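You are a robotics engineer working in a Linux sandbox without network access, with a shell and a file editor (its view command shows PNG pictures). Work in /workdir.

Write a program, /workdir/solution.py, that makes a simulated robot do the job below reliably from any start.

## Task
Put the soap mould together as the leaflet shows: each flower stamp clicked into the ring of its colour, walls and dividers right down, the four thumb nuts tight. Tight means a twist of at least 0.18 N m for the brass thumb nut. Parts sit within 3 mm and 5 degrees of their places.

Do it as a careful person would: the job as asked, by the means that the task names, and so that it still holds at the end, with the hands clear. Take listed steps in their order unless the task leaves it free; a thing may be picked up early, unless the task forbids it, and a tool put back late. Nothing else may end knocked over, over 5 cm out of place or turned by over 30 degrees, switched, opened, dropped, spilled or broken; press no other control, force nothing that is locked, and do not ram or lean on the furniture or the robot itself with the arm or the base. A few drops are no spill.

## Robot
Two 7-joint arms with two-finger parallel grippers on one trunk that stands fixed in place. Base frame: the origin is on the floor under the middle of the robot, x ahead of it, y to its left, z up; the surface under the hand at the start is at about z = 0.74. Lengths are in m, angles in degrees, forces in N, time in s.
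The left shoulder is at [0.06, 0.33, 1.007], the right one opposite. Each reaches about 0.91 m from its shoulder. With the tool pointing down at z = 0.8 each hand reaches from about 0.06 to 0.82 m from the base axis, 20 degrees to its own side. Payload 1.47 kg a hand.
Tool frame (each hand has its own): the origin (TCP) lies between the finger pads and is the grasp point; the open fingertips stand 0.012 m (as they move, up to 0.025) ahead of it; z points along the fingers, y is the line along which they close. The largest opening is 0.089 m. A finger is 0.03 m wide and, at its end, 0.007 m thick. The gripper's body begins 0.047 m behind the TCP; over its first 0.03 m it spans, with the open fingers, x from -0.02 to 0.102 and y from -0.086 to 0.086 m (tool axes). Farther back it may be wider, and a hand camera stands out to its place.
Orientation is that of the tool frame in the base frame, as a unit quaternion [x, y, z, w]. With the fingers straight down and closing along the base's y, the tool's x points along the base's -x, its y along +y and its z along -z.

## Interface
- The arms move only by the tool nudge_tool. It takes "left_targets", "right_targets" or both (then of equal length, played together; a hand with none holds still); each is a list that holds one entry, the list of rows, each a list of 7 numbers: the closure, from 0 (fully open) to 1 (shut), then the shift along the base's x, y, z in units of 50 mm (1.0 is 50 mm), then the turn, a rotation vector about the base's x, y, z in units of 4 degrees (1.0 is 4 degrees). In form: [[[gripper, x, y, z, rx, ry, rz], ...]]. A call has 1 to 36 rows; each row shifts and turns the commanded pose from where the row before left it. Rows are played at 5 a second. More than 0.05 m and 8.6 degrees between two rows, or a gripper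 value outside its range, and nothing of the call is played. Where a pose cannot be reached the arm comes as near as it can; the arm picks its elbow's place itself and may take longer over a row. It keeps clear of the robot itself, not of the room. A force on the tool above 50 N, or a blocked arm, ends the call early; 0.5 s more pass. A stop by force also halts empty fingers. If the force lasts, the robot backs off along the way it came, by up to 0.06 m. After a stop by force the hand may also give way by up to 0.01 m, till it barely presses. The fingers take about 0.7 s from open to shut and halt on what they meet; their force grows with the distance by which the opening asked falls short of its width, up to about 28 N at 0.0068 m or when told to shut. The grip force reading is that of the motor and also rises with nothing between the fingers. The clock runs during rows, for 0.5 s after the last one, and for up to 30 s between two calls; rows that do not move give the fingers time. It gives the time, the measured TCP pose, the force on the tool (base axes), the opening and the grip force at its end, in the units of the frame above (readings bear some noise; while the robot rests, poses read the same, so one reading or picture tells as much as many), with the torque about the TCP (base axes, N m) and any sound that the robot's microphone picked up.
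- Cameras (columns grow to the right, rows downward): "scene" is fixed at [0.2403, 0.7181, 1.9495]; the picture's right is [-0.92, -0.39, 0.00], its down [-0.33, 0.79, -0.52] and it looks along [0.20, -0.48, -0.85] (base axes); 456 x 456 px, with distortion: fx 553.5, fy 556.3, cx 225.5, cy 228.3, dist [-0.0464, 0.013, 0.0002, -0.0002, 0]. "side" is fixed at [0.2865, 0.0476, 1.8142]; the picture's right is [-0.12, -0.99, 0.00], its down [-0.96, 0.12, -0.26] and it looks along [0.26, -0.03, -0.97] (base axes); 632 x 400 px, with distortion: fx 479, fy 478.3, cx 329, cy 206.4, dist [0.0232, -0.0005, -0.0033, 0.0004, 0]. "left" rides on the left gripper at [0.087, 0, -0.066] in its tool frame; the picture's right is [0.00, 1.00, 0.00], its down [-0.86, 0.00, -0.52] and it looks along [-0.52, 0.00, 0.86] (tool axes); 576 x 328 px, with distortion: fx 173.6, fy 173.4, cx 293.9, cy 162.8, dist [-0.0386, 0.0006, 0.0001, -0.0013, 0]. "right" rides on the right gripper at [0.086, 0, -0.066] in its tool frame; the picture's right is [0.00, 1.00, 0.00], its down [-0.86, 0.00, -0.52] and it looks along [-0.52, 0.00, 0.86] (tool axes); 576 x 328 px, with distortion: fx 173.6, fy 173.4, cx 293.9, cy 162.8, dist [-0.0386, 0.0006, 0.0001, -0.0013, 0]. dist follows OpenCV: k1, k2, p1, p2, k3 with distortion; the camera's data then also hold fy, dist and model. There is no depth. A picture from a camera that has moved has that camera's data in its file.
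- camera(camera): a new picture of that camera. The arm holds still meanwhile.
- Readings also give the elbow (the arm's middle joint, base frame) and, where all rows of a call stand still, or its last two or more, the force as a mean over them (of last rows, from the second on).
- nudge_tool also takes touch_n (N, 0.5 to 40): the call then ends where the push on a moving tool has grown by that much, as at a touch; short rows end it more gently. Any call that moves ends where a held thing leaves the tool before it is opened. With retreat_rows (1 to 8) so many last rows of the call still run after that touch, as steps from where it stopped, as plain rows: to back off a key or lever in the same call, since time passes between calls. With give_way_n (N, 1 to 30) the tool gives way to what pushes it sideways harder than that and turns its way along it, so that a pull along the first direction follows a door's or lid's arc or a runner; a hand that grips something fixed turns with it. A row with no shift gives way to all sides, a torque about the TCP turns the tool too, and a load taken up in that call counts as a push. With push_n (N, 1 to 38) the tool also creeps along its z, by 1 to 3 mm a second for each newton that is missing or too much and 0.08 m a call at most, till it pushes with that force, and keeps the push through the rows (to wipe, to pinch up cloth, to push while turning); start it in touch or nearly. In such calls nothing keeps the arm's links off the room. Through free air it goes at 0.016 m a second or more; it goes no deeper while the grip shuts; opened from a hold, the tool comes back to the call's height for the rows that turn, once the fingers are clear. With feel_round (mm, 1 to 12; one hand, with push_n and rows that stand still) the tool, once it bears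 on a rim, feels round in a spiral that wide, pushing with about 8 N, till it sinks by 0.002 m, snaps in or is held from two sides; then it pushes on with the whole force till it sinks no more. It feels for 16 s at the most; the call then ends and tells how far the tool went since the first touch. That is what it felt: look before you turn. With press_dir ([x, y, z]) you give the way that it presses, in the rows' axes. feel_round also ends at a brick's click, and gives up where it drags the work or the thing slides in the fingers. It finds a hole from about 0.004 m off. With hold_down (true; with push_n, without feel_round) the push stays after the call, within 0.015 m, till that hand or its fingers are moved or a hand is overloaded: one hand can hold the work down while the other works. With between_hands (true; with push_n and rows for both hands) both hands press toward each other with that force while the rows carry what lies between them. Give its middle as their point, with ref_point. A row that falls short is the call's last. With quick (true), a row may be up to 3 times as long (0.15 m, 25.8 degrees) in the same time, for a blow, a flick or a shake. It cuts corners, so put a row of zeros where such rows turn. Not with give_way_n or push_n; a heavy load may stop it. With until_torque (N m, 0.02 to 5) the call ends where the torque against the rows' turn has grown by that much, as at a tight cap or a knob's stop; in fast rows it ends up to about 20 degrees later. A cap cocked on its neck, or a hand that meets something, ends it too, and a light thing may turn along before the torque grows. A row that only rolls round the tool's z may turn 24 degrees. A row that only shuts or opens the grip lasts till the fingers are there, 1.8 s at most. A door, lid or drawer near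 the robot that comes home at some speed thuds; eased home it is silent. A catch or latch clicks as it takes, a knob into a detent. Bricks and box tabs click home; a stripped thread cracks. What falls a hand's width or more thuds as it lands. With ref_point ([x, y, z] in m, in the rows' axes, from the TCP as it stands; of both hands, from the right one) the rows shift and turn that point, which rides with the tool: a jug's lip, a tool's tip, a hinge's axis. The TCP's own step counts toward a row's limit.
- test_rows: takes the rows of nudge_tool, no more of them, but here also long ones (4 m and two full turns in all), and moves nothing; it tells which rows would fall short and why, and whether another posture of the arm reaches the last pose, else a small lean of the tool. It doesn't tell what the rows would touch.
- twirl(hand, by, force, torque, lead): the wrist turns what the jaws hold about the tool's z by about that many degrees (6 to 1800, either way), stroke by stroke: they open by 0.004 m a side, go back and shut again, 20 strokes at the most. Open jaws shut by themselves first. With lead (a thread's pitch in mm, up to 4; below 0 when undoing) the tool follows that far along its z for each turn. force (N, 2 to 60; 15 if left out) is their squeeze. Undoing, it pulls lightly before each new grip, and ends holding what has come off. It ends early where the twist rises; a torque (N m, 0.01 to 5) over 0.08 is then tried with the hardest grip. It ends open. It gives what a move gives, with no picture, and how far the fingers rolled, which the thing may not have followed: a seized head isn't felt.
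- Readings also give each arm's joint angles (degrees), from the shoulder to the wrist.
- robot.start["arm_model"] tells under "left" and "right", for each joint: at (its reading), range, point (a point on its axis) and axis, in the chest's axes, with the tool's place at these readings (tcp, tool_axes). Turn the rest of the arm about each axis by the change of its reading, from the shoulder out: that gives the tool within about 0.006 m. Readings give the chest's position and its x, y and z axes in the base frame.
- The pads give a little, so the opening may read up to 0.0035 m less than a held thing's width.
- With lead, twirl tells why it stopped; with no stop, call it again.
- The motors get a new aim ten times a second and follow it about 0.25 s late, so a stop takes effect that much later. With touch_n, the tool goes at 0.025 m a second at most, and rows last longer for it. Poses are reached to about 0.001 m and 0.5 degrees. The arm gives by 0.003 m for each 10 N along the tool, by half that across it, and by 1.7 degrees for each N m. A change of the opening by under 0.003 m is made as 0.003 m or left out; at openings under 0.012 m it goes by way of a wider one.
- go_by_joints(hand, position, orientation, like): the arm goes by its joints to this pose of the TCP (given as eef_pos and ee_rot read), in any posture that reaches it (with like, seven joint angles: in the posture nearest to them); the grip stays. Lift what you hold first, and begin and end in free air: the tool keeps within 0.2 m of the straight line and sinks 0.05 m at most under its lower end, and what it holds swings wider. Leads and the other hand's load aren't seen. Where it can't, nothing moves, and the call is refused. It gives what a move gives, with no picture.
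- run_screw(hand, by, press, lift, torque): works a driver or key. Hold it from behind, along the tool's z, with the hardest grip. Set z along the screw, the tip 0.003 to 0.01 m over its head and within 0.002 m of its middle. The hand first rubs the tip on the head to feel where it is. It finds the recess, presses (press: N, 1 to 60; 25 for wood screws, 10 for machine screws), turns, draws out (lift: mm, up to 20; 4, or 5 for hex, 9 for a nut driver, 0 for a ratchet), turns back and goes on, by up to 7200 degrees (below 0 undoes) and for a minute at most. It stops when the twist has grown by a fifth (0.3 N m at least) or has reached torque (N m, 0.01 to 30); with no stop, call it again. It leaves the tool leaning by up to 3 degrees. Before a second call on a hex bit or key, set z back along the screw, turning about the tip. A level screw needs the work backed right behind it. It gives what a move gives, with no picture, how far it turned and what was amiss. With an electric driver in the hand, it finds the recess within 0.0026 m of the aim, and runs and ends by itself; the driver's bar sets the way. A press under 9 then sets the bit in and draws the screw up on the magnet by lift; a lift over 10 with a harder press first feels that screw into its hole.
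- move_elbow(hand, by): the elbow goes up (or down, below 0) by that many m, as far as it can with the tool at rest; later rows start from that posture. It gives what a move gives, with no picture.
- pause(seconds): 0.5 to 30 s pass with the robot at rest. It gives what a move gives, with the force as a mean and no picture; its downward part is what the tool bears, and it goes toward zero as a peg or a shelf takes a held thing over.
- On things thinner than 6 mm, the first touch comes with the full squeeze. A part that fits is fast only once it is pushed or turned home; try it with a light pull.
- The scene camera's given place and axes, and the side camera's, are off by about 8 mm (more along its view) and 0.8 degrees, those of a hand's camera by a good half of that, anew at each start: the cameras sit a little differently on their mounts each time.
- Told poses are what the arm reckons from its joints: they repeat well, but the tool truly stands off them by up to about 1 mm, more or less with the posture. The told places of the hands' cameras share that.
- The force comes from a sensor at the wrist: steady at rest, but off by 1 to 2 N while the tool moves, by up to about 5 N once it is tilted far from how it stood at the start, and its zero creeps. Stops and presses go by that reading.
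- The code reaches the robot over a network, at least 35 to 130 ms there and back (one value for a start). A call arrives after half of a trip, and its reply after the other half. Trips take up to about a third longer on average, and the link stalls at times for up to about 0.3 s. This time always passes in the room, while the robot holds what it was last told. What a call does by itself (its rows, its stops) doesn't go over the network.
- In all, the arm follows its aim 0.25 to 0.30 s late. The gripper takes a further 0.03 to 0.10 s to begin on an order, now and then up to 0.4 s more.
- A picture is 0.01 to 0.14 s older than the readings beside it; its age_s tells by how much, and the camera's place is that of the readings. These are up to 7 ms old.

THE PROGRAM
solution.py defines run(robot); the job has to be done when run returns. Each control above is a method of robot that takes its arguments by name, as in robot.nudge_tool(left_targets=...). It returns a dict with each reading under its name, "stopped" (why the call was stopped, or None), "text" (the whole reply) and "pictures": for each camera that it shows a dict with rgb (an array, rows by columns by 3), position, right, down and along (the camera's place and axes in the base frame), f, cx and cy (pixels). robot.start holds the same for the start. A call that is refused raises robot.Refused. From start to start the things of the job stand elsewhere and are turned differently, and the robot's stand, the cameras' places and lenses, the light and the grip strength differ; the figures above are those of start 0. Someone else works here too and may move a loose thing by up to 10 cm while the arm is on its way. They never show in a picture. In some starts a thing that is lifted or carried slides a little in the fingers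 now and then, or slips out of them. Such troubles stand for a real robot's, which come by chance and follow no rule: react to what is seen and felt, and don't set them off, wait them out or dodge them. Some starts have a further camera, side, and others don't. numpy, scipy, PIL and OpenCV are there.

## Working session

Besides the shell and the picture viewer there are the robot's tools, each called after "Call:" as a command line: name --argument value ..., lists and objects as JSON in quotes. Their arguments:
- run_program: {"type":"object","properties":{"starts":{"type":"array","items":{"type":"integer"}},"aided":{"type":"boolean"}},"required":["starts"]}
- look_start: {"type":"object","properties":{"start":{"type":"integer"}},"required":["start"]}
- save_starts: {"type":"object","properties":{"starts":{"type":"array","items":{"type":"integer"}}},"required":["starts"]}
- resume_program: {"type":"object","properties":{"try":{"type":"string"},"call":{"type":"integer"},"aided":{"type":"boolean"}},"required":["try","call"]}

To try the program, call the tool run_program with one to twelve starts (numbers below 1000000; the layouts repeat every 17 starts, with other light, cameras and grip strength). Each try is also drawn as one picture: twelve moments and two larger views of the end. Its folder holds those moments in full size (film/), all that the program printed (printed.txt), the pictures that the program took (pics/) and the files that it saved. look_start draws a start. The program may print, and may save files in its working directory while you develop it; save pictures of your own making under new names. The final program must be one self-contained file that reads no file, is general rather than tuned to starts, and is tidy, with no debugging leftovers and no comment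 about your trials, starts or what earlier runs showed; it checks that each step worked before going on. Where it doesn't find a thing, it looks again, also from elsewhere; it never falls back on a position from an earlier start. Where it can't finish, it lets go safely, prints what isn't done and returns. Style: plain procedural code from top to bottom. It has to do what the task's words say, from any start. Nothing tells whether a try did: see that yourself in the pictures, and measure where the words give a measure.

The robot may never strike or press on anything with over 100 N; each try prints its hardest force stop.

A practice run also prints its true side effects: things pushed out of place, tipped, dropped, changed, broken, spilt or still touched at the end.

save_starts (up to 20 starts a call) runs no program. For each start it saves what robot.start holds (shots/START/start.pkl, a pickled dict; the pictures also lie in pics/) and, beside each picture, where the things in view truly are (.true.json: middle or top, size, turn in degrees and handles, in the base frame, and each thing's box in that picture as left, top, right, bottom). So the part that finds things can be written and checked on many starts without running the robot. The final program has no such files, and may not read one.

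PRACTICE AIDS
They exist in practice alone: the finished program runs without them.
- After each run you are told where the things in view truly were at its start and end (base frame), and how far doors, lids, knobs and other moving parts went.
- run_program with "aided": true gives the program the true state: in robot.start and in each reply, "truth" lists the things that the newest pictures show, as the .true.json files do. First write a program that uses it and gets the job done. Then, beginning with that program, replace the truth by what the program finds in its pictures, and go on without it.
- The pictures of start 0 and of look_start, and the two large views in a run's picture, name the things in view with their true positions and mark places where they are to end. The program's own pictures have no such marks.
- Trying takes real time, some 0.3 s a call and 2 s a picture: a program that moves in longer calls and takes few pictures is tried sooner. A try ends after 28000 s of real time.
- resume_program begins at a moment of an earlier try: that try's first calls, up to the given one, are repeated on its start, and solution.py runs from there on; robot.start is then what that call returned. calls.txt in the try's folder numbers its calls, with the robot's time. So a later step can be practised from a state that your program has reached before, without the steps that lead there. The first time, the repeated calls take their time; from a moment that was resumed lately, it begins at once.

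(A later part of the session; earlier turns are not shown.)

Call:
run_program --starts '[136,137,140,141,142,143,144,145,148,149,150,151]' --aided true

```text
start 136: the program ran to its end; ended at 2647 s after 1336 calls; force stops 0; side effects: none; picture: runs/027_start136/film.png
truly, at the start (base frame, m): soap mould board middle [0.649, 0.034, 0.783], turned -1.0 degrees; long side wall middle [0.445, 0.236, 0.762], turned -87.0 degrees; blue end wall middle [0.702, -0.185, 0.762], turned 5.0 degrees; wooden clamp bar middle [0.755, -0.262, 0.746], turned -82.0 degrees; long side wall middle [0.553, 0.318, 0.762], turned -78.0 degrees; blue end wall middle [0.73, -0.14, 0.762], turned 9.0 degrees; wooden clamp bar middle [0.705, -0.359, 0.746], turned -83.0 degrees; long divider with two notches middle [0.662, 0.31, 0.77], turned -81.0 degrees; cross divider with one notch middle [0.72, 0.319, 0.77], turned -81.0 degrees; cross divider with one notch middle [0.777, 0.328, 0.77], turned -81.0 degrees; orange flower stamp middle [0.461, -0.087, 0.747], turned 115.0 degrees; orange flower stamp middle [0.615, -0.238, 0.747], turned -93.0 degrees; purple flower stamp middle [0.458, -0.215, 0.747], turned -57.0 degrees; purple flower stamp middle [0.604, -0.141, 0.747], turned -11.0 degrees; green flower stamp middle [0.451, -0.303, 0.747], turned -80.0 degrees; green flower stamp middle [0.537, -0.216, 0.747], turned -100.0 degrees
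truly, at the end (base frame, m): soap mould board middle [0.531, 0.062, 0.783], turned -2.0 degrees; long side wall middle [0.527, -0.025, 0.782], turned -2.0 degrees; blue end wall middle [0.444, 0.065, 0.782], turned -92.0 degrees; wooden clamp bar middle [0.428, 0.066, 0.811], turned 178.0 degrees; long side wall middle [0.533, 0.15, 0.782], turned 178.0 degrees; blue end wall middle [0.617, 0.059, 0.782], turned 88.0 degrees; wooden clamp bar middle [0.633, 0.059, 0.811], turned -2.0 degrees; long divider with two notches middle [0.53, 0.063, 0.782], turned -2.0 degrees; cross divider with one notch middle [0.503, 0.064, 0.783], turned 88.0 degrees; cross divider with one notch middle [0.558, 0.062, 0.783], turned -92.0 degrees; orange flower stamp middle [0.474, 0.024, 0.767], turned -19.0 degrees; orange flower stamp middle [0.615, -0.238, 0.747], turned -93.0 degrees; purple flower stamp middle [0.529, 0.022, 0.767], turned 155.0 degrees; purple flower stamp middle [0.604, -0.141, 0.747], turned -11.0 degrees; green flower stamp middle [0.451, -0.303, 0.747], turned -80.0 degrees; green flower stamp middle [0.537, -0.216, 0.747], turned -100.0 degrees
The mould is assembled.

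start 137: the program ran to its end; ended at 2109 s after 1062 calls; force stops 0; side effects: none; picture: runs/027_start137/film.png
truly, at the start (base frame, m): soap mould board middle [0.588, 0.071, 0.783], turned -83.0 degrees; long side wall middle [0.349, 0.343, 0.762], turned -99.0 degrees; blue end wall middle [0.586, -0.117, 0.762], turned 16.0 degrees; wooden clamp bar middle [0.638, -0.323, 0.746], turned -81.0 degrees; long side wall middle [0.435, 0.364, 0.762], turned -73.0 degrees; blue end wall middle [0.588, -0.228, 0.762], turned 26.0 degrees; wooden clamp bar middle [0.716, -0.429, 0.746], turned 95.0 degrees; long divider with two notches middle [0.571, 0.346, 0.77], turned -107.0 degrees; cross divider with one notch middle [0.626, 0.329, 0.77], turned -107.0 degrees; cross divider with one notch middle [0.682, 0.312, 0.77], turned -107.0 degrees; orange flower stamp middle [0.377, -0.105, 0.747], turned -85.0 degrees; orange flower stamp middle [0.464, -0.266, 0.747], turned -76.0 degrees; purple flower stamp middle [0.375, -0.193, 0.747], turned -100.0 degrees; purple flower stamp middle [0.459, -0.112, 0.747], turned -39.0 degrees; green flower stamp middle [0.377, -0.35, 0.747], turned 103.0 degrees; green flower stamp middle [0.444, -0.178, 0.747], turned -117.0 degrees
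truly, at the end (base frame, m): soap mould board middle [0.568, 0.052, 0.783], turned -82.0 degrees; long side wall middle [0.481, 0.04, 0.782], turned -82.0 degrees; blue end wall middle [0.556, 0.138, 0.782], turned -172.0 degrees; wooden clamp bar middle [0.582, -0.05, 0.811], turned -82.0 degrees; long side wall middle [0.655, 0.064, 0.782], turned 98.0 degrees; blue end wall middle [0.58, -0.034, 0.782], turned 8.0 degrees; wooden clamp bar middle [0.554, 0.154, 0.811], turned 98.0 degrees; long divider with two notches middle [0.568, 0.052, 0.782], turned -82.0 degrees; cross divider with one notch middle [0.564, 0.079, 0.783], turned -172.0 degrees; cross divider with one notch middle [0.572, 0.024, 0.783], turned 8.0 degrees; orange flower stamp middle [0.521, 0.101, 0.767], turned -25.0 degrees; orange flower stamp middle [0.464, -0.266, 0.747], turned -76.0 degrees; purple flower stamp middle [0.375, -0.193, 0.747], turned -100.0 degrees; purple flower stamp middle [0.528, 0.046, 0.767], turned -134.0 degrees; green flower stamp middle [0.377, -0.35, 0.747], turned 103.0 degrees; green flower stamp middle [0.444, -0.178, 0.747], turned -117.0 degrees
The mould is assembled.

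start 140: the program ran to its end; ended at 829 s after 338 calls; force stops 0; side effects: none; picture: runs/027_start140/film.png
truly, at the start (base frame, m): soap mould board middle [0.541, 0.115, 0.783], turned -82.0 degrees; long side wall middle [0.317, 0.367, 0.762], turned -84.0 degrees; blue end wall middle [0.582, -0.064, 0.762], turned 6.0 degrees; wooden clamp bar middle [0.565, -0.195, 0.746], turned -94.0 degrees; long side wall middle [0.386, 0.415, 0.762], turned 101.0 degrees; blue end wall middle [0.539, -0.124, 0.762], turned 0.0 degrees; wooden clamp bar middle [0.595, -0.306, 0.746], turned 79.0 degrees; long divider with two notches middle [0.5, 0.415, 0.77], turned -82.0 degrees; cross divider with one notch middle [0.558, 0.423, 0.77], turned -82.0 degrees; cross divider with one notch middle [0.615, 0.431, 0.77], turned -82.0 degrees; orange flower stamp middle [0.356, -0.068, 0.747], turned 82.0 degrees; orange flower stamp middle [0.409, -0.186, 0.747], turned -90.0 degrees; purple flower stamp middle [0.33, -0.138, 0.747], turned -87.0 degrees; purple flower stamp middle [0.366, 0.01, 0.747], turned 162.0 degrees; green flower stamp middle [0.411, -0.243, 0.747], turned -21.0 degrees; green flower stamp middle [0.396, -0.121, 0.747], turned -96.0 degrees
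truly, at the end (base frame, m): soap mould board middle [0.521, 0.096, 0.783], turned -82.0 degrees; long side wall middle [0.317, 0.367, 0.762], turned -84.0 degrees; blue end wall middle [0.582, -0.064, 0.762], turned 6.0 degrees; wooden clamp bar middle [0.565, -0.195, 0.746], turned -94.0 degrees; long side wall middle [0.386, 0.415, 0.762], turned 101.0 degrees; blue end wall middle [0.539, -0.124, 0.762], turned 0.0 degrees; wooden clamp bar middle [0.595, -0.306, 0.746], turned 79.0 degrees; long divider with two notches middle [0.5, 0.415, 0.77], turned -82.0 degrees; cross divider with one notch middle [0.558, 0.423, 0.77], turned -82.0 degrees; cross divider with one notch middle [0.615, 0.431, 0.77], turned -82.0 degrees; orange flower stamp middle [0.356, -0.068, 0.747], turned 82.0 degrees; orange flower stamp middle [0.409, -0.186, 0.747], turned -90.0 degrees; purple flower stamp middle [0.33, -0.138, 0.747], turned -87.0 degrees; purple flower stamp middle [0.557, 0.243, 0.758], turned 144.0 degrees; green flower stamp middle [0.411, -0.243, 0.747], turned -21.0 degrees; green flower stamp middle [0.396, -0.121, 0.747], turned -96.0 degrees
Not finished: the left arm did not get to its place (stopped in row 7 (left hand): the force on the tool changed by as much as was asked; the commanded pose now lies on the row's line, as far along as the tool got). Still to be fitted: 6 x stamp, 2 x side wall, 2 x end wall, 1 x long divider, 2 x cross divider, 2 x bar, 4 x nut.

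start 141: the program ran to its end; ended at 3003 s after 1450 calls; force stops 0; side effects: none; picture: runs/027_start141/film.png
truly, at the start (base frame, m): soap mould board middle [0.695, 0.2, 0.783], turned -91.0 degrees; long side wall middle [0.429, 0.435, 0.762], turned -81.0 degrees; blue end wall middle [0.72, 0.009, 0.762], turned -7.0 degrees; wooden clamp bar middle [0.855, -0.117, 0.746], turned -89.0 degrees; long side wall middle [0.482, 0.526, 0.762], turned -88.0 degrees; blue end wall middle [0.705, -0.042, 0.762], turned 6.0 degrees; wooden clamp bar middle [0.668, -0.321, 0.746], turned -84.0 degrees; long divider with two notches middle [0.605, 0.437, 0.77], turned -63.0 degrees; cross divider with one notch middle [0.656, 0.463, 0.77], turned -63.0 degrees; cross divider with one notch middle [0.708, 0.489, 0.77], turned -63.0 degrees; orange flower stamp middle [0.469, 0.014, 0.747], turned -73.0 degrees; orange flower stamp middle [0.667, -0.127, 0.747], turned -114.0 degrees; purple flower stamp middle [0.493, -0.059, 0.747], turned -112.0 degrees; purple flower stamp middle [0.521, 0.07, 0.747], turned -157.0 degrees; green flower stamp middle [0.475, -0.216, 0.747], turned -30.0 degrees; green flower stamp middle [0.593, -0.016, 0.747], turned -83.0 degrees
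truly, at the end (base frame, m): soap mould board middle [0.496, 0.109, 0.783], turned -90.0 degrees; long side wall middle [0.584, 0.109, 0.782], turned 90.0 degrees; blue end wall middle [0.496, 0.022, 0.782], turned 0.0 degrees; wooden clamp bar middle [0.497, 0.212, 0.811], turned 90.0 degrees; long side wall middle [0.409, 0.11, 0.782], turned -90.0 degrees; blue end wall middle [0.496, 0.196, 0.782], turned 180.0 degrees; wooden clamp bar middle [0.495, 0.006, 0.811], turned -90.0 degrees; long divider with two notches middle [0.496, 0.109, 0.782], turned -90.0 degrees; cross divider with one notch middle [0.497, 0.082, 0.782], turned 0.0 degrees; cross divider with one notch middle [0.497, 0.136, 0.782], turned 0.0 degrees; orange flower stamp middle [0.559, -0.082, 0.747], turned -72.0 degrees; orange flower stamp middle [0.667, -0.127, 0.747], turned -114.0 degrees; purple flower stamp middle [0.536, 0.109, 0.767], turned -74.0 degrees; purple flower stamp middle [0.456, 0.109, 0.767], turned -159.0 degrees; green flower stamp middle [0.475, -0.216, 0.747], turned -30.0 degrees; green flower stamp middle [0.601, -0.133, 0.747], turned -84.0 degrees
time cap

start 142: the program ran to its end; ended at 2265 s after 1036 calls; force stops 0; side effects: none; picture: runs/027_start142/film.png
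truly, at the start (base frame, m): soap mould board middle [0.704, 0.015, 0.783], turned -88.0 degrees; long side wall middle [0.45, 0.308, 0.762], turned -71.0 degrees; blue end wall middle [0.723, -0.168, 0.762], turned 9.0 degrees; wooden clamp bar middle [0.784, -0.283, 0.746], turned 99.0 degrees; long side wall middle [0.53, 0.317, 0.762], turned -84.0 degrees; blue end wall middle [0.699, -0.216, 0.762], turned 3.0 degrees; wooden clamp bar middle [0.81, -0.38, 0.746], turned -95.0 degrees; long divider with two notches middle [0.631, 0.281, 0.77], turned -100.0 degrees; cross divider with one notch middle [0.688, 0.27, 0.77], turned -100.0 degrees; cross divider with one notch middle [0.745, 0.26, 0.77], turned -100.0 degrees; orange flower stamp middle [0.498, -0.057, 0.747], turned -120.0 degrees; orange flower stamp middle [0.599, -0.363, 0.747], turned 31.0 degrees; purple flower stamp middle [0.499, -0.208, 0.747], turned -73.0 degrees; purple flower stamp middle [0.561, -0.185, 0.747], turned -49.0 degrees; green flower stamp middle [0.522, -0.377, 0.747], turned -94.0 degrees; green flower stamp middle [0.557, -0.285, 0.747], turned -75.0 degrees
truly, at the end (base frame, m): soap mould board middle [0.534, -0.022, 0.783], turned -87.0 degrees; long side wall middle [0.448, -0.027, 0.782], turned -87.0 degrees; blue end wall middle [0.531, 0.065, 0.782], turned -177.0 degrees; wooden clamp bar middle [0.784, -0.283, 0.746], turned 99.0 degrees; long side wall middle [0.623, -0.019, 0.782], turned 93.0 degrees; blue end wall middle [0.538, -0.109, 0.782], turned 3.0 degrees; wooden clamp bar middle [0.81, -0.38, 0.746], turned -95.0 degrees; long divider with two notches middle [0.535, -0.022, 0.783], turned 92.0 degrees; cross divider with one notch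 middle [0.58, 0.22, 0.746], turned -85.0 degrees; cross divider with one notch middle [0.743, 0.26, 0.77], turned -101.0 degrees; orange flower stamp middle [0.572, 0.034, 0.767], turned 154.0 degrees; orange flower stamp middle [0.599, -0.363, 0.747], turned 31.0 degrees; purple flower stamp middle [0.499, -0.208, 0.747], turned -73.0 degrees; purple flower stamp middle [0.574, -0.021, 0.767], turned 31.0 degrees; green flower stamp middle [0.522, -0.377, 0.747], turned -94.0 degrees; green flower stamp middle [0.557, -0.285, 0.747], turned -75.0 degrees
Not finished: a cross divider cannot be taken. Still to be fitted: 2 x cross divider, 2 x bar, 4 x nut.

start 143: the program ran to its end; ended at 2360 s after 1243 calls; force stops 0; side effects: none; picture: runs/027_start143/film.png
truly, at the start (base frame, m): soap mould board middle [0.709, 0.049, 0.783], turned -94.0 degrees; long side wall middle [0.495, 0.4, 0.762], turned -98.0 degrees; blue end wall middle [0.73, -0.133, 0.762], turned 7.0 degrees; wooden clamp bar middle [0.699, -0.272, 0.746], turned -78.0 degrees; long side wall middle [0.556, 0.31, 0.762], turned -87.0 degrees; blue end wall middle [0.807, -0.2, 0.762], turned 6.0 degrees; wooden clamp bar middle [0.715, -0.424, 0.746], turned -74.0 degrees; long divider with two notches middle [0.661, 0.297, 0.77], turned -83.0 degrees; cross divider with one notch middle [0.719, 0.304, 0.77], turned -83.0 degrees; cross divider with one notch middle [0.776, 0.31, 0.77], turned -83.0 degrees; orange flower stamp middle [0.515, -0.033, 0.747], turned -120.0 degrees; orange flower stamp middle [0.525, -0.345, 0.747], turned 53.0 degrees; purple flower stamp middle [0.516, -0.099, 0.747], turned -83.0 degrees; purple flower stamp middle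 [0.597, -0.131, 0.747], turned -132.0 degrees; green flower stamp middle [0.484, -0.215, 0.747], turned -113.0 degrees; green flower stamp middle [0.557, -0.201, 0.747], turned -77.0 degrees
truly, at the end (base frame, m): soap mould board middle [0.54, 0.059, 0.783], turned -94.0 degrees; long side wall middle [0.452, 0.065, 0.782], turned -94.0 degrees; blue end wall middle [0.533, -0.028, 0.782], turned 176.0 degrees; wooden clamp bar middle [0.548, 0.162, 0.811], turned 86.0 degrees; long side wall middle [0.628, 0.052, 0.782], turned 86.0 degrees; blue end wall middle [0.546, 0.145, 0.782], turned 176.0 degrees; wooden clamp bar middle [0.533, -0.044, 0.811], turned -94.0 degrees; long divider with two notches middle [0.54, 0.058, 0.782], turned 86.0 degrees; cross divider with one notch middle [0.542, 0.086, 0.783], turned 176.0 degrees; cross divider with one notch middle [0.539, 0.031, 0.783], turned 176.0 degrees; orange flower stamp middle [0.456, -0.143, 0.747], turned -125.0 degrees; orange flower stamp middle [0.525, -0.345, 0.747], turned 53.0 degrees; purple flower stamp middle [0.5, 0.062, 0.767], turned -44.0 degrees; purple flower stamp middle [0.597, -0.131, 0.747], turned -132.0 degrees; green flower stamp middle [0.484, -0.215, 0.747], turned -113.0 degrees; green flower stamp middle [0.576, 0.001, 0.767], turned -117.0 degrees
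The mould is assembled.

start 144: the program ran to its end; ended at 1313 s after 585 calls; force stops 0; side effects: none; picture: runs/027_start144/film.png
truly, at the start (base frame, m): soap mould board middle [0.679, 0.062, 0.783], turned -175.0 degrees; long side wall middle [0.48, 0.306, 0.762], turned -83.0 degrees; blue end wall middle [0.721, -0.106, 0.762], turned -8.0 degrees; wooden clamp bar middle [0.767, -0.244, 0.746], turned -89.0 degrees; long side wall middle [0.541, 0.406, 0.762], turned 92.0 degrees; blue end wall middle [0.789, -0.17, 0.762], turned 15.0 degrees; wooden clamp bar middle [0.843, -0.354, 0.746], turned -102.0 degrees; long divider with two notches middle [0.646, 0.273, 0.77], turned -77.0 degrees; cross divider with one notch middle [0.703, 0.286, 0.77], turned -77.0 degrees; cross divider with one notch middle [0.759, 0.298, 0.77], turned -77.0 degrees; orange flower stamp middle [0.474, -0.16, 0.747], turned -11.0 degrees; orange flower stamp middle [0.566, -0.371, 0.747], turned 130.0 degrees; purple flower stamp middle [0.479, -0.27, 0.747], turned -151.0 degrees; purple flower stamp middle [0.502, -0.052, 0.747], turned -121.0 degrees; green flower stamp middle [0.497, -0.342, 0.747], turned 19.0 degrees; green flower stamp middle [0.551, -0.246, 0.747], turned 119.0 degrees
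truly, at the end (base frame, m): soap mould board middle [0.541, 0.034, 0.783], turned -174.0 degrees; long side wall middle [0.521, 0.361, 0.762], turned -82.0 degrees; blue end wall middle [0.721, -0.106, 0.762], turned -8.0 degrees; wooden clamp bar middle [0.767, -0.244, 0.746], turned -89.0 degrees; long side wall middle [0.538, 0.164, 0.749], turned -173.0 degrees; blue end wall middle [0.789, -0.17, 0.762], turned 15.0 degrees; wooden clamp bar middle [0.843, -0.354, 0.746], turned -102.0 degrees; long divider with two notches middle [0.639, 0.438, 0.763], turned -137.0 degrees; cross divider with one notch middle [0.702, 0.286, 0.77], turned -77.0 degrees; cross divider with one notch middle [0.759, 0.298, 0.77], turned -77.0 degrees; orange flower stamp middle [0.474, -0.16, 0.747], turned -11.0 degrees; orange flower stamp middle [0.566, -0.371, 0.747], turned 130.0 degrees; purple flower stamp middle [0.479, -0.27, 0.747], turned -151.0 degrees; purple flower stamp middle [0.545, -0.006, 0.767], turned -32.0 degrees; green flower stamp middle [0.497, -0.342, 0.747], turned 19.0 degrees; green flower stamp middle [0.49, -0.012, 0.767], turned 174.0 degrees
Not finished: a side wall cannot be taken. Still to be fitted: 2 x side wall, 2 x end wall, 1 x long divider, 2 x cross divider, 2 x bar, 4 x nut.

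start 145: the program ran to its end; ended at 2827 s after 1305 calls; force stops 0; side effects: none; picture: runs/027_start145/film.png
truly, at the start (base frame, m): soap mould board middle [0.648, 0.005, 0.783], turned -163.0 degrees; long side wall middle [0.429, 0.329, 0.762], turned -76.0 degrees; blue end wall middle [0.723, -0.21, 0.762], turned 3.0 degrees; wooden clamp bar middle [0.656, -0.328, 0.746], turned -83.0 degrees; long side wall middle [0.527, 0.328, 0.762], turned -75.0 degrees; blue end wall middle [0.637, -0.265, 0.762], turned -4.0 degrees; wooden clamp bar middle [0.603, -0.485, 0.746], turned -155.0 degrees; long divider with two notches middle [0.637, 0.267, 0.77], turned -77.0 degrees; cross divider with one notch middle [0.693, 0.28, 0.77], turned -77.0 degrees; cross divider with one notch middle [0.75, 0.292, 0.77], turned -77.0 degrees; orange flower stamp middle [0.435, -0.089, 0.747], turned 74.0 degrees; orange flower stamp middle [0.486, -0.347, 0.747], turned 17.0 degrees; purple flower stamp middle [0.418, -0.236, 0.747], turned -122.0 degrees; purple flower stamp middle [0.433, -0.172, 0.747], turned 23.0 degrees; green flower stamp middle [0.472, -0.408, 0.747], turned -131.0 degrees; green flower stamp middle [0.55, -0.206, 0.747], turned -70.0 degrees
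truly, at the end (base frame, m): soap mould board middle [0.51, 0.003, 0.783], turned -165.0 degrees; long side wall middle [0.487, 0.088, 0.782], turned -165.0 degrees; blue end wall middle [0.595, 0.025, 0.782], turned 106.0 degrees; wooden clamp bar middle [0.411, -0.024, 0.811], turned -165.0 degrees; long side wall middle [0.534, -0.082, 0.782], turned 15.0 degrees; blue end wall middle [0.427, -0.021, 0.782], turned -74.0 degrees; wooden clamp bar middle [0.61, 0.03, 0.811], turned 15.0 degrees; long divider with two notches middle [0.511, 0.002, 0.782], turned -165.0 degrees; cross divider with one notch middle [0.484, -0.005, 0.783], turned 106.0 degrees; cross divider with one notch middle [0.538, 0.009, 0.783], turned -74.0 degrees; orange flower stamp middle [0.48, -0.22, 0.747], turned 76.0 degrees; orange flower stamp middle [0.486, -0.347, 0.747], turned 17.0 degrees; purple flower stamp middle [0.521, -0.036, 0.767], turned -136.0 degrees; purple flower stamp middle [0.5, 0.041, 0.767], turned 28.0 degrees; green flower stamp middle [0.472, -0.408, 0.747], turned -131.0 degrees; green flower stamp middle [0.55, -0.206, 0.747], turned -70.0 degrees
The mould is assembled.

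start 148: the program ran to its end; ended at 1473 s after 646 calls; force stops 0; side effects: none; picture: runs/027_start148/film.png
truly, at the start (base frame, m): soap mould board middle [0.603, -0.024, 0.783], turned 20.0 degrees; long side wall middle [0.396, 0.293, 0.762], turned 90.0 degrees; blue end wall middle [0.664, -0.211, 0.762], turned 10.0 degrees; wooden clamp bar middle [0.59, -0.341, 0.746], turned -93.0 degrees; long side wall middle [0.338, 0.233, 0.762], turned -93.0 degrees; blue end wall middle [0.586, -0.279, 0.762], turned 9.0 degrees; wooden clamp bar middle [0.587, -0.423, 0.746], turned -89.0 degrees; long divider with two notches middle [0.567, 0.255, 0.77], turned -66.0 degrees; cross divider with one notch middle [0.62, 0.278, 0.77], turned -66.0 degrees; cross divider with one notch middle [0.673, 0.301, 0.77], turned -66.0 degrees; orange flower stamp middle [0.364, -0.163, 0.747], turned -98.0 degrees; orange flower stamp middle [0.426, -0.359, 0.747], turned -84.0 degrees; purple flower stamp middle [0.363, -0.238, 0.747], turned -104.0 degrees; purple flower stamp middle [0.539, -0.218, 0.747], turned -66.0 degrees; green flower stamp middle [0.347, -0.329, 0.747], turned -94.0 degrees; green flower stamp middle [0.441, -0.206, 0.747], turned -25.0 degrees
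truly, at the end (base frame, m): soap mould board middle [0.565, -0.024, 0.783], turned 19.0 degrees; long side wall middle [0.593, -0.106, 0.782], turned 19.0 degrees; blue end wall middle [0.664, -0.211, 0.762], turned 10.0 degrees; wooden clamp bar middle [0.59, -0.341, 0.746], turned -93.0 degrees; long side wall middle [0.537, 0.058, 0.782], turned -161.0 degrees; blue end wall middle [0.554, -0.178, 0.746], turned 14.0 degrees; wooden clamp bar middle [0.587, -0.423, 0.746], turned -89.0 degrees; long divider with two notches middle [0.567, 0.255, 0.77], turned -66.0 degrees; cross divider with one notch middle [0.62, 0.278, 0.77], turned -66.0 degrees; cross divider with one notch middle [0.673, 0.301, 0.77], turned -66.0 degrees; orange flower stamp middle [0.5, -0.004, 0.767], turned -32.0 degrees; orange flower stamp middle [0.426, -0.359, 0.747], turned -84.0 degrees; purple flower stamp middle [0.363, -0.238, 0.747], turned -104.0 degrees; purple flower stamp middle [0.578, -0.062, 0.767], turned -31.0 degrees; green flower stamp middle [0.347, -0.329, 0.747], turned -94.0 degrees; green flower stamp middle [0.441, -0.206, 0.747], turned -25.0 degrees
Not finished: the left arm did not get to its place (stopped in row 11 (left hand): the force on the tool changed by as much as was asked; the commanded pose now lies on the row's line, as far along as the tool got). Still to be fitted: 2 x end wall, 1 x long divider, 2 x cross divider, 2 x bar, 4 x nut.

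start 149: the program ran to its end; ended at 2031 s after 1031 calls; force stops 0; side effects: none; picture: runs/027_start149/film.png
truly, at the start (base frame, m): soap mould board middle [0.615, 0.012, 0.783], turned 3.0 degrees; long side wall middle [0.393, 0.302, 0.762], turned -86.0 degrees; blue end wall middle [0.662, -0.178, 0.762], turned -18.0 degrees; wooden clamp bar middle [0.75, -0.506, 0.746], turned -73.0 degrees; long side wall middle [0.49, 0.257, 0.762], turned -71.0 degrees; blue end wall middle [0.671, -0.246, 0.762], turned -3.0 degrees; wooden clamp bar middle [0.764, -0.36, 0.746], turned -78.0 degrees; long divider with two notches middle [0.623, 0.244, 0.77], turned -53.0 degrees; cross divider with one notch middle [0.669, 0.279, 0.77], turned -53.0 degrees; cross divider with one notch middle [0.716, 0.313, 0.77], turned -53.0 degrees; orange flower stamp middle [0.541, -0.277, 0.747], turned 52.0 degrees; orange flower stamp middle [0.614, -0.316, 0.747], turned -21.0 degrees; purple flower stamp middle [0.512, -0.373, 0.747], turned -20.0 degrees; purple flower stamp middle [0.541, -0.178, 0.747], turned 143.0 degrees; green flower stamp middle [0.448, -0.365, 0.747], turned -106.0 degrees; green flower stamp middle [0.432, -0.275, 0.747], turned -89.0 degrees
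truly, at the end (base frame, m): soap mould board middle [0.555, -0.003, 0.783], turned 10.0 degrees; long side wall middle [0.54, 0.084, 0.782], turned -170.0 degrees; blue end wall middle [0.469, -0.018, 0.782], turned 100.0 degrees; wooden clamp bar middle [0.453, -0.021, 0.811], turned -170.0 degrees; long side wall middle [0.57, -0.09, 0.782], turned 10.0 degrees; blue end wall middle [0.641, 0.012, 0.782], turned 100.0 degrees; wooden clamp bar middle [0.656, 0.014, 0.811], turned 10.0 degrees; long divider with two notches middle [0.555, -0.003, 0.782], turned 10.0 degrees; cross divider with one notch middle [0.528, -0.007, 0.783], turned -80.0 degrees; cross divider with one notch middle [0.582, 0.001, 0.783], turned 100.0 degrees; orange flower stamp middle [0.541, -0.277, 0.747], turned 52.0 degrees; orange flower stamp middle [0.507, -0.052, 0.767], turned 50.0 degrees; purple flower stamp middle [0.512, -0.373, 0.747], turned -20.0 degrees; purple flower stamp middle [0.561, -0.043, 0.767], turned -105.0 degrees; green flower stamp middle [0.448, -0.365, 0.747], turned -106.0 degrees; green flower stamp middle [0.432, -0.275, 0.747], turned -89.0 degrees
The mould is assembled.

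start 150: the program ran to its end; ended at 2039 s after 1016 calls; force stops 0; side effects: none; picture: runs/027_start150/film.png
truly, at the start (base frame, m): soap mould board middle [0.709, -0.039, 0.783], turned -87.0 degrees; long side wall middle [0.465, 0.2, 0.762], turned -95.0 degrees; blue end wall middle [0.741, -0.267, 0.762], turned -7.0 degrees; wooden clamp bar middle [0.766, -0.404, 0.746], turned -89.0 degrees; long side wall middle [0.537, 0.241, 0.762], turned -96.0 degrees; blue end wall middle [0.743, -0.21, 0.762], turned 5.0 degrees; wooden clamp bar middle [0.749, -0.55, 0.746], turned 108.0 degrees; long divider with two notches middle [0.646, 0.274, 0.77], turned -84.0 degrees; cross divider with one notch middle [0.704, 0.28, 0.77], turned -84.0 degrees; cross divider with one notch middle [0.762, 0.286, 0.77], turned -84.0 degrees; orange flower stamp middle [0.496, -0.125, 0.747], turned -87.0 degrees; orange flower stamp middle [0.616, -0.301, 0.747], turned -82.0 degrees; purple flower stamp middle [0.458, -0.349, 0.747], turned -106.0 degrees; purple flower stamp middle [0.488, -0.247, 0.747], turned -119.0 degrees; green flower stamp middle [0.518, -0.402, 0.747], turned -126.0 degrees; green flower stamp middle [0.579, -0.23, 0.747], turned -98.0 degrees
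truly, at the end (base frame, m): soap mould board middle [0.539, -0.066, 0.783], turned -87.0 degrees; long side wall middle [0.451, -0.072, 0.782], turned -87.0 degrees; blue end wall middle [0.544, -0.153, 0.782], turned 3.0 degrees; wooden clamp bar middle [0.545, -0.169, 0.811], turned -87.0 degrees; long side wall middle [0.627, -0.061, 0.782], turned 93.0 degrees; blue end wall middle [0.534, 0.021, 0.782], turned -177.0 degrees; wooden clamp bar middle [0.533, 0.036, 0.811], turned 93.0 degrees; long divider with two notches middle [0.539, -0.067, 0.782], turned -87.0 degrees; cross divider with one notch middle [0.538, -0.039, 0.783], turned -177.0 degrees; cross divider with one notch middle [0.541, -0.094, 0.783], turned 3.0 degrees; orange flower stamp middle [0.542, -0.3, 0.747], turned -87.0 degrees; orange flower stamp middle [0.616, -0.301, 0.747], turned -82.0 degrees; purple flower stamp middle [0.458, -0.349, 0.747], turned -106.0 degrees; purple flower stamp middle [0.499, -0.069, 0.767], turned -63.0 degrees; green flower stamp middle [0.518, -0.402, 0.747], turned -126.0 degrees; green flower stamp middle [0.582, -0.119, 0.767], turned 166.0 degrees
The mould is assembled.

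start 151: the program ran to its end; ended at 879 s after 361 calls; force stops 0; side effects: none; picture: runs/027_start151/film.png
truly, at the start (base frame, m): soap mould board middle [0.6, 0.02, 0.783], turned 78.0 degrees; long side wall middle [0.378, 0.29, 0.762], turned 100.0 degrees; blue end wall middle [0.63, -0.173, 0.762], turned 4.0 degrees; wooden clamp bar middle [0.691, -0.312, 0.746], turned -87.0 degrees; long side wall middle [0.461, 0.316, 0.762], turned -80.0 degrees; blue end wall middle [0.667, -0.227, 0.762], turned 14.0 degrees; wooden clamp bar middle [0.688, -0.466, 0.746], turned -93.0 degrees; long divider with two notches middle [0.523, 0.354, 0.77], turned -74.0 degrees; cross divider with one notch middle [0.579, 0.37, 0.77], turned -74.0 degrees; cross divider with one notch middle [0.635, 0.385, 0.77], turned -74.0 degrees; orange flower stamp middle [0.406, -0.119, 0.747], turned 135.0 degrees; orange flower stamp middle [0.545, -0.31, 0.747], turned -92.0 degrees; purple flower stamp middle [0.41, -0.206, 0.747], turned 53.0 degrees; purple flower stamp middle [0.474, -0.186, 0.747], turned -75.0 degrees; green flower stamp middle [0.45, -0.312, 0.747], turned -79.0 degrees; green flower stamp middle [0.537, -0.234, 0.747], turned 116.0 degrees
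truly, at the end (base frame, m): soap mould board middle [0.571, 0.011, 0.783], turned 78.0 degrees; long side wall middle [0.378, 0.29, 0.762], turned 100.0 degrees; blue end wall middle [0.63, -0.173, 0.762], turned 4.0 degrees; wooden clamp bar middle [0.691, -0.312, 0.746], turned -87.0 degrees; long side wall middle [0.461, 0.316, 0.762], turned -80.0 degrees; blue end wall middle [0.667, -0.227, 0.762], turned 14.0 degrees; wooden clamp bar middle [0.688, -0.466, 0.746], turned -93.0 degrees; long divider with two notches middle [0.523, 0.354, 0.77], turned -74.0 degrees; cross divider with one notch middle [0.579, 0.37, 0.77], turned -74.0 degrees; cross divider with one notch middle [0.635, 0.385, 0.77], turned -74.0 degrees; orange flower stamp middle [0.669, 0.146, 0.747], turned 56.0 degrees; orange flower stamp middle [0.545, -0.31, 0.747], turned -92.0 degrees; purple flower stamp middle [0.41, -0.206, 0.747], turned 53.0 degrees; purple flower stamp middle [0.474, -0.186, 0.747], turned -75.0 degrees; green flower stamp middle [0.45, -0.312, 0.747], turned -79.0 degrees; green flower stamp middle [0.537, -0.234, 0.747], turned 116.0 degrees
Not finished: the left arm did not get to its place (stopped in row 12 (left hand): the force on the tool changed by as much as was asked; the commanded pose now lies on the row's line, as far along as the tool got). Still to be fitted: 6 x stamp, 2 x side wall, 2 x end wall, 1 x long divider, 2 x cross divider, 2 x bar, 4 x nut.
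```

```bash
cd /workdir; wc -l src/* solution.py; ls runs | tail -15; cat dev/show.sh; cat dev/build.sh
```

```text
   123 src/00_head.py
   183 src/10_shapes.py
   184 src/20_edges.py
   175 src/30_find.py
   127 src/32_seek.py
   292 src/35_plan.py
   160 src/40_motion.py
   516 src/50_job.py
  1913 solution.py
  3673 total
025_start122
025_start124
026_start122
027_start136
027_start137
027_start140
027_start141
027_start142
027_start143
027_start144
027_start145
027_start148
027_start149
027_start150
027_start151
#!/bin/sh
# show.sh RUN : the main lines of each try's log
for d in /workdir/runs/$1*; do echo "##### $d"; grep -E "${2:-== (SHIFT|BOARD|PUT|HAND|DROP)|TROUBLE|seek|LOST \['}" $d/log.txt | sed 's/survey.*LOST/LOST/' | cut -c1-${3:-210}; tail -1 $d/printed.txt | cut -c1-200; done
#!/bin/sh
cd /workdir; cat src/*.py "$@" > solution.py; python3 -m py_compile solution.py
```

```bash
cd /workdir; cat src/00_head* src/10_shapes*
```

```text
"""Assembles the soap mould: stamps, side walls, end walls, dividers, clamp bars, thumb nuts.

Things are found by their colour in the hands' pictures and then measured by fitting their edges.
Poses are 4 x 4 matrices in the base frame; lengths are in m and angles in degrees.
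"""
from contextlib import suppress
from itertools import islice, product

import cv2
import numpy as np
from numpy.linalg import inv, norm
from scipy.ndimage import map_coordinates
from scipy.optimize import linear_sum_assignment
from scipy.spatial import cKDTree
from scipy.spatial.transform import Rotation

TABLE = 0.74
SHOULDER = {"left": np.array([0.06, 0.33, 1.007]), "right": np.array([0.06, -0.33, 1.007])}
SIDE = {"left": 1, "right": -1}
OTHER = {"left": "right", "right": "left"}
WIDEST = 0.089
REACH, EASY_REACH = 0.645, 0.64  # from the shoulder to the wrist's middle: at the most, and for work
CLEAR_Z = 0.845  # above this, nothing on the table is in the way
TURN_X = 0.58  # up to here the hands can turn without nearing the leaflet
HOVER = 0.05  # from this far above a part the hand looks at it before going down
TABLE_VIEWS = [(0.54, 0.42, 1.02, 270), (0.56, 0.13, 1.02, 270), (0.6, 0.12, 1.0, 180), (0.66, 0.38, 1.0, 180),
               (0.5, 0.36, 1.0, 150)]
BOARD_VIEWS = [(0.9, 90), (0.93, 20), (0.93, 170), (0.9, 250)]
SEARCH_SPOTS = [(x, y) for x in (0.42, 0.68) for y in (-0.5, -0.25, 0, 0.25, 0.5)]

# The kit: heights, and places in the frame of the board's top.
BOARD, WALL, BAR, STAMP, NUT, COLLAR, STUD, RACK = 0.02, 0.045, 0.012, 0.0112, 0.016, 0.006, 0.066, 0.008
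STUD_X, STUD_Y = 0.108, 0.0875
STUDS = [(x, y) for x in (-STUD_X, STUD_X) for y in (-STUD_Y, STUD_Y)]
RINGS = [(x, y) for x in (-0.055, 0, 0.055) for y in (-0.04, 0.04)]
NOTCHES = {"long divider": ((-0.0275, 0.0275), 1), "cross divider": ((0,), -1)}  # places; open upward (1) or downward

# Colours as red and blue against green (logarithms), less the table's.
TINTS = {"table": (0, 0), "white": (0.15, 0.07), "yellow": (0.3, -0.4), "brown": (0.41, -0.13), "pale": (0.26, -0.1),
         "blue": (-0.08, 0.27), "orange": (0.48, -0.5), "purple": (0.41, 0.52), "green": (-0.24, -0.29)}
CELL, VOXEL, MAP_CORNER = 0.002, 0.004, (0.15, -0.8)

# For each kind: its length and width on the table's map, the heights at which its colour shows,
# where the tool takes it (off its middle, above its foot), and from how far above its place it is guided.
KINDS = {kind: dict(zip(("length", "width", "heights", "grip", "entry"), row)) for kind, row in {
    "board": (0.26, 0.21, [0.76], (0, 0.075), 0),
    "stamp": (0.034, 0.034, [0.743, 0.75], (0, 0.0265), 0.008),
    "side wall": (0.244, 0.016, [0.747, 0.783], (0, 0.047), STUD),
    "end wall": (0.166, 0.012, [0.745, 0.783], (0, 0.047), WALL),
    "long divider": (0.171, 0.005, [0.762, 0.79], (0, 0.05), WALL),
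    "cross divider": (0.166, 0.005, [0.762, 0.79], (-0.027, 0.05), WALL),
    "bar": (0.205, 0.04, [0.75], (0, 0.026), STUD - WALL),
    "nut": (0.025, 0.025, [0.746, 0.754], (0, 0.029), STUD - WALL - BAR)}.items()}
ROUND, ONE_WAY, DIVIDERS = ("stamp", "nut"), ("side wall", "end wall", "bar"), ("long divider", "cross divider")
KIT = [("side wall", "white", 2), ("end wall", "blue", 2), ("bar", "pale", 2), ("cross divider", "yellow", 3),
       ("stamp", "orange", 2), ("stamp", "purple", 2), ("stamp", "green", 2), ("nut", "yellow orange", 4)]
STEPS = ("stamp", "side wall", "end wall", "long divider", "cross divider", "bar", "nut")

state = {}


class Trouble(Exception):
    """A step did not work."""


# ---------------------------------------------------------------- poses

def pose(x=0.0, y=0.0, z=0.0, yaw=0.0):
    c, s = np.cos(np.radians(yaw)), np.sin(np.radians(yaw))
    return np.array([[c, -s, 0, x], [s, c, 0, y], [0, 0, 1, z], [0, 0, 0, 1.0]])


def twist(v):
    """The pose of a shift and a rotation vector (radians)."""
    T = np.eye(4)
    T[:3, :3] = Rotation.from_rotvec(v[3:]).as_matrix()
    T[:3, 3] = v[:3]
    return T


def untwist(T):
    return np.r_[T[:3, 3], Rotation.from_matrix(T[:3, :3]).as_rotvec()]


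def apply(T, points):
    return np.asarray(points) @ T[:3, :3].T + T[:3, 3]


def wrap(angle):
    return (angle + 180) % 360 - 180


def yaw_of(T):
    return np.degrees(np.arctan2(-T[0, 1], T[1, 1]))


def rolled(angle):
    return twist([0, 0, 0, np.radians(angle), 0, 0])


def attitude(T):
    """A part's heading, pitch and roll."""
    return Rotation.from_matrix(T[:3, :3]).as_euler("ZYX", degrees=True)


def about(point, T):
    """The motion T, made about this point."""
    return pose(*point) @ T @ inv(pose(*point))


def raised(T, by):
    return pose(z=by) @ T


def at_height(T, z):
    return raised(T, z - T[2, 3])


def tool_pose(x, y, z, yaw, lean=0.0):
    """The tool pointing down with its camera looking along yaw; lean tips the fingers that way."""
    return pose(x, y, z, yaw) @ twist([0, 0, 0, 0, np.pi - np.radians(lean), 0])


# ---------------------------------------------------------------- the shapes of the parts
# An edge point is a row: place (3), direction (3), look (0 a step, 1 a dark line, -1 a bright one), the edge's number.

def line(a, b, bright=False):
    a, b = np.array(a, float), np.array(b, float)
    length = norm(b - a)
    count = int(np.clip(length / 0.0033, 2, 60))
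    margin = min(0.0015 / length, 0.35)
    along = np.linspace(margin, 1 - margin, count)[:, None]
    return np.c_[a + (b - a) * along, np.tile((b - a) / length, (count, 1)), np.zeros(count) - bright]


def circle(x, y, z, radius, count, printed=False):
    t = np.arange(count) * 2 * np.pi / count
    return np.c_[x + radius * np.cos(t), y + radius * np.sin(t), z + 0 * t,
                 -np.sin(t), np.cos(t), 0 * t, printed + 0 * t]


def prism(corners, low, high, upright=False):
    place = (lambda p, h: (p[0], h, p[1])) if upright else (lambda p, h: (p[0], p[1], h))
    return [line(place(p, g), place(q, h)) for a, b in zip(corners, corners[1:] + corners[:1])
            for p, g, q, h in ((a, low, b, low), (a, high, b, high), (a, low, a, high))]


def notched(length, width, cuts):
    """A rectangle (half sizes) with cuts (place, half width, depth) in its upper side: corners, solid tiles."""
    corners = [(-length, -width), (length, -width), (length, width)]
    for x, w, d in cuts[::-1]:
        corners += [(x + w, width), (x + w, width - d), (x - w, width - d), (x - w, width)]
    ends = [-length] + [v for x, w, d in cuts for v in (x - w, x + w)] + [length]
    tiles = [(a, -width, b, width) for a, b in zip(ends[::2], ends[1::2])]
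    return corners + [(-length, width)], tiles + [(-length, -width, length, width - d) for _, _, d in cuts[:1]]


def shape(edges, boxes=(), posts=()):
    """Edges to look for; boxes (two corners) and posts (x, y, radius, foot, top) that hide what is behind."""
    return {"edges": np.vstack([np.c_[e, np.full(len(e), i)] for i, e in enumerate(edges)]),
            "boxes": np.reshape(boxes, (-1, 6)), "posts": np.reshape(posts, (-1, 5))}


def wall_shape(length, width, cuts, holes=()):
    corners, tiles = notched(length, width, cuts)
    return shape(prism(corners, 0, WALL) + [circle(x, 0, WALL, 0.0045, 16) for x in holes],
                 [(a, b, 0, c, d, WALL) for a, b, c, d in tiles])


def divider_shape(length, notches, up):
    corners, tiles = notched(length, WALL / 2, [(x, 0.002, 0.023) for x in notches])
    return shape(prism([(x, WALL / 2 + up * z) for x, z in corners], -0.0015, 0.0015, upright=True)
                 + [line((-length, 0, z), (length, 0, z), bright=True) for z in (0, WALL)],
                 [(a, -0.0015, WALL / 2 + min(up * b, up * d), c, 0.0015, WALL / 2 + max(up * b, up * d))
                  for a, b, c, d in tiles])


def bar_shape():
    half = [(0.1025, -0.017), (0.1025, 0.017), (0.076, 0.017), (0.076, 0.027)]
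    return shape(prism(half + [(-x, y) for x, y in half[::-1]], 0, BAR)
                 + [circle(x, 0, BAR, 0.0045, 16) for x in (-STUD_Y, STUD_Y)],
                 [(-0.1025, -0.017, 0, 0.1025, 0.017, BAR), (-0.076, 0, 0, 0.076, 0.027, BAR)])


def board_shape():
    sheet = notched(0.081, 0.079, [])[0]
    return shape(prism(notched(0.1297, 0.1047, [])[0], -0.02, -0.001)
                 + [line((*a, 0), (*b, 0)) for a, b in zip(sheet, sheet[1:] + sheet[:1])]
                 + [circle(x, y, 0, 0.0189, 32, printed=True) for x, y in RINGS],
                 [(-0.1297, -0.1047, -0.02, 0.1297, 0.1047, -0.001)]
                 + [(x - 0.003, y - 0.003, 0, x + 0.003, y + 0.003, 0.006) for x, y in RINGS],
                 [(x, y, 0.004, 0, STUD) for x, y in STUDS])


def make_shapes():
    return {
        "board": board_shape(),
        "side wall": wall_shape(0.122, 0.009, [(-0.087, 0.0065, 0.005), (-0.0275, 0.002, 0.005),
                                               (0.0275, 0.002, 0.005), (0.087, 0.0065, 0.005)], (-STUD_X, STUD_X)),
        "end wall": wall_shape(0.083, 0.006, [(0, 0.002, 0.005)]),
        "long divider": divider_shape(0.0855, *NOTCHES["long divider"]),
        "cross divider": divider_shape(0.083, *NOTCHES["cross divider"]),
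        "bar": bar_shape(),
        "stamp": shape([circle(0, 0, z, 0.017, 40) for z in (0, STAMP)] + [circle(0, 0, 0, 0.005, 16)],
                       posts=[(0, 0, 0.017, 0, STAMP)]),
        "nut": shape([circle(0, 0, z, 0.0125, 32) for z in (COLLAR, NUT)] + [circle(0, 0, 0, 0.009, 24)]
                     + [circle(0, 0, z, 0.0042, 16) for z in (0, NUT)],
                     posts=[(0, 0, 0.0125, COLLAR, NUT), (0, 0, 0.009, 0, COLLAR)]),
        "rack": shape(prism(notched(0.069, 0.074, [])[0], 0, RACK), [(-0.069, -0.074, 0, 0.069, 0.074, RACK)]
                      + [(x - 0.008, y - 0.012, 0, x + 0.008, y + 0.012, 0.0215)
                         for x in (-0.055, 0.055) for y in (-0.058, 0, 0.058)]),
    }


def extent(body):
    """The two corners of the box round the body, in its own frame."""
    points = state["shapes"][body["kind"]]["edges"][:, :3]
    return np.array([points.min(0), points.max(0)])


def middle(body):
    return extent(body).mean(0)


def centre(body):
    return apply(body["pose"], middle(body))


def quarters(part):
    """By how many quarter turns the part is rolled over."""
    return round(attitude(part["pose"])[2] / 90) % 4


def size_of(part, roll):
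    """The part's length, width and height when it is rolled over by this angle."""
    return np.abs(rolled(roll)[:3, :3]) @ np.ptp(extent(part), axis=0)


def resting(part, x, y, z, heading, roll):
    """The part's pose when it rests on a top at height z, with its middle over x, y."""
    return pose(x, y, z + size_of(part, roll)[2] / 2, heading) @ rolled(roll) @ pose(*-middle(part))


def outline(body):
    return apply(body["pose"], state["shapes"][body["kind"]]["edges"][::3, :3])


def gap(points, bodies):
    """The least distance from the points to the bodies."""
    least = 1.0
    for body in bodies:
        form, p = state["shapes"][body["kind"]], apply(inv(body["pose"]), points)
        outside = np.maximum(np.maximum(form["boxes"][:, None, :3] - p, p - form["boxes"][:, None, 3:]), 0)
        least = min(least, norm(outside, axis=2).min(initial=1))
        for x, y, radius, foot, top in form["posts"]:
            outside = np.maximum([np.hypot(p[:, 0] - x, p[:, 1] - y) - radius, np.maximum(foot - p[:, 2], p[:, 2] - top)], 0)
            least = min(least, norm(outside, axis=0).min())
    return least


def others(body, near=None, within=0.3):
    """The other bodies round this one, or round the pose near."""
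    near = body["pose"] if near is None else near
    return [b for b in state["bodies"] if b is not body and norm((b["pose"] - near)[:2, 3]) < within]


def loose():
    """The parts that are still to be fitted."""
    return [b for b in state["bodies"] if b["kind"] not in ("board", "rack") and "place" not in b]


def mould():
    """The board and the parts that are fitted to it."""
    return [state["board"]] + [b for b in state["bodies"] if "place" in b]


def set_mould(T):
    motion = T @ inv(state["board"]["pose"])
    for body in mould():
        body["pose"] = motion @ body["pose"]


def fingertip(opening):
    """How far ahead of the tool's origin the fingers end."""
    return np.interp(opening, [0, 0.018, 0.034, 0.045, 0.06, 0.089], [0.025, 0.0255, 0.025, 0.0237, 0.021, 0.0125])


def finger_points(opening):
    """Points on the two fingers, in the tool's frame."""
    side, up, out, x = (v.ravel() for v in np.meshgrid((-1, 1), (0, 0.005, 0.01, 0.016, 0.023, 0.03, 0.045), (0, 1),
                                                       np.linspace(-0.015, 0.015, 6), indexing="ij"))
    return np.c_[x, side * (opening / 2 + out * (0.007 + 0.3 * up)), fingertip(opening) - up]


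def hand_points():
    """Points on the gripper's body, its camera and the wrist, in the tool's frame."""
    body = [(x, y, -0.047) for x in (-0.02, 0, 0.02) for y in np.linspace(-0.086, 0.086, 11)]
    camera = [(x, y, -0.047) for x in (0.05, 0.075, 0.102) for y in (-0.015, 0, 0.015)]
    wrist = [(x, y, z) for x in (-0.04, 0.04) for y in (-0.04, -0.02, 0, 0.02, 0.04) for z in np.linspace(-0.08, -0.26, 7)]
    return np.array(body + camera + wrist)


def gripper_points(opening):
    return np.vstack([finger_points(opening), hand_points()])
```

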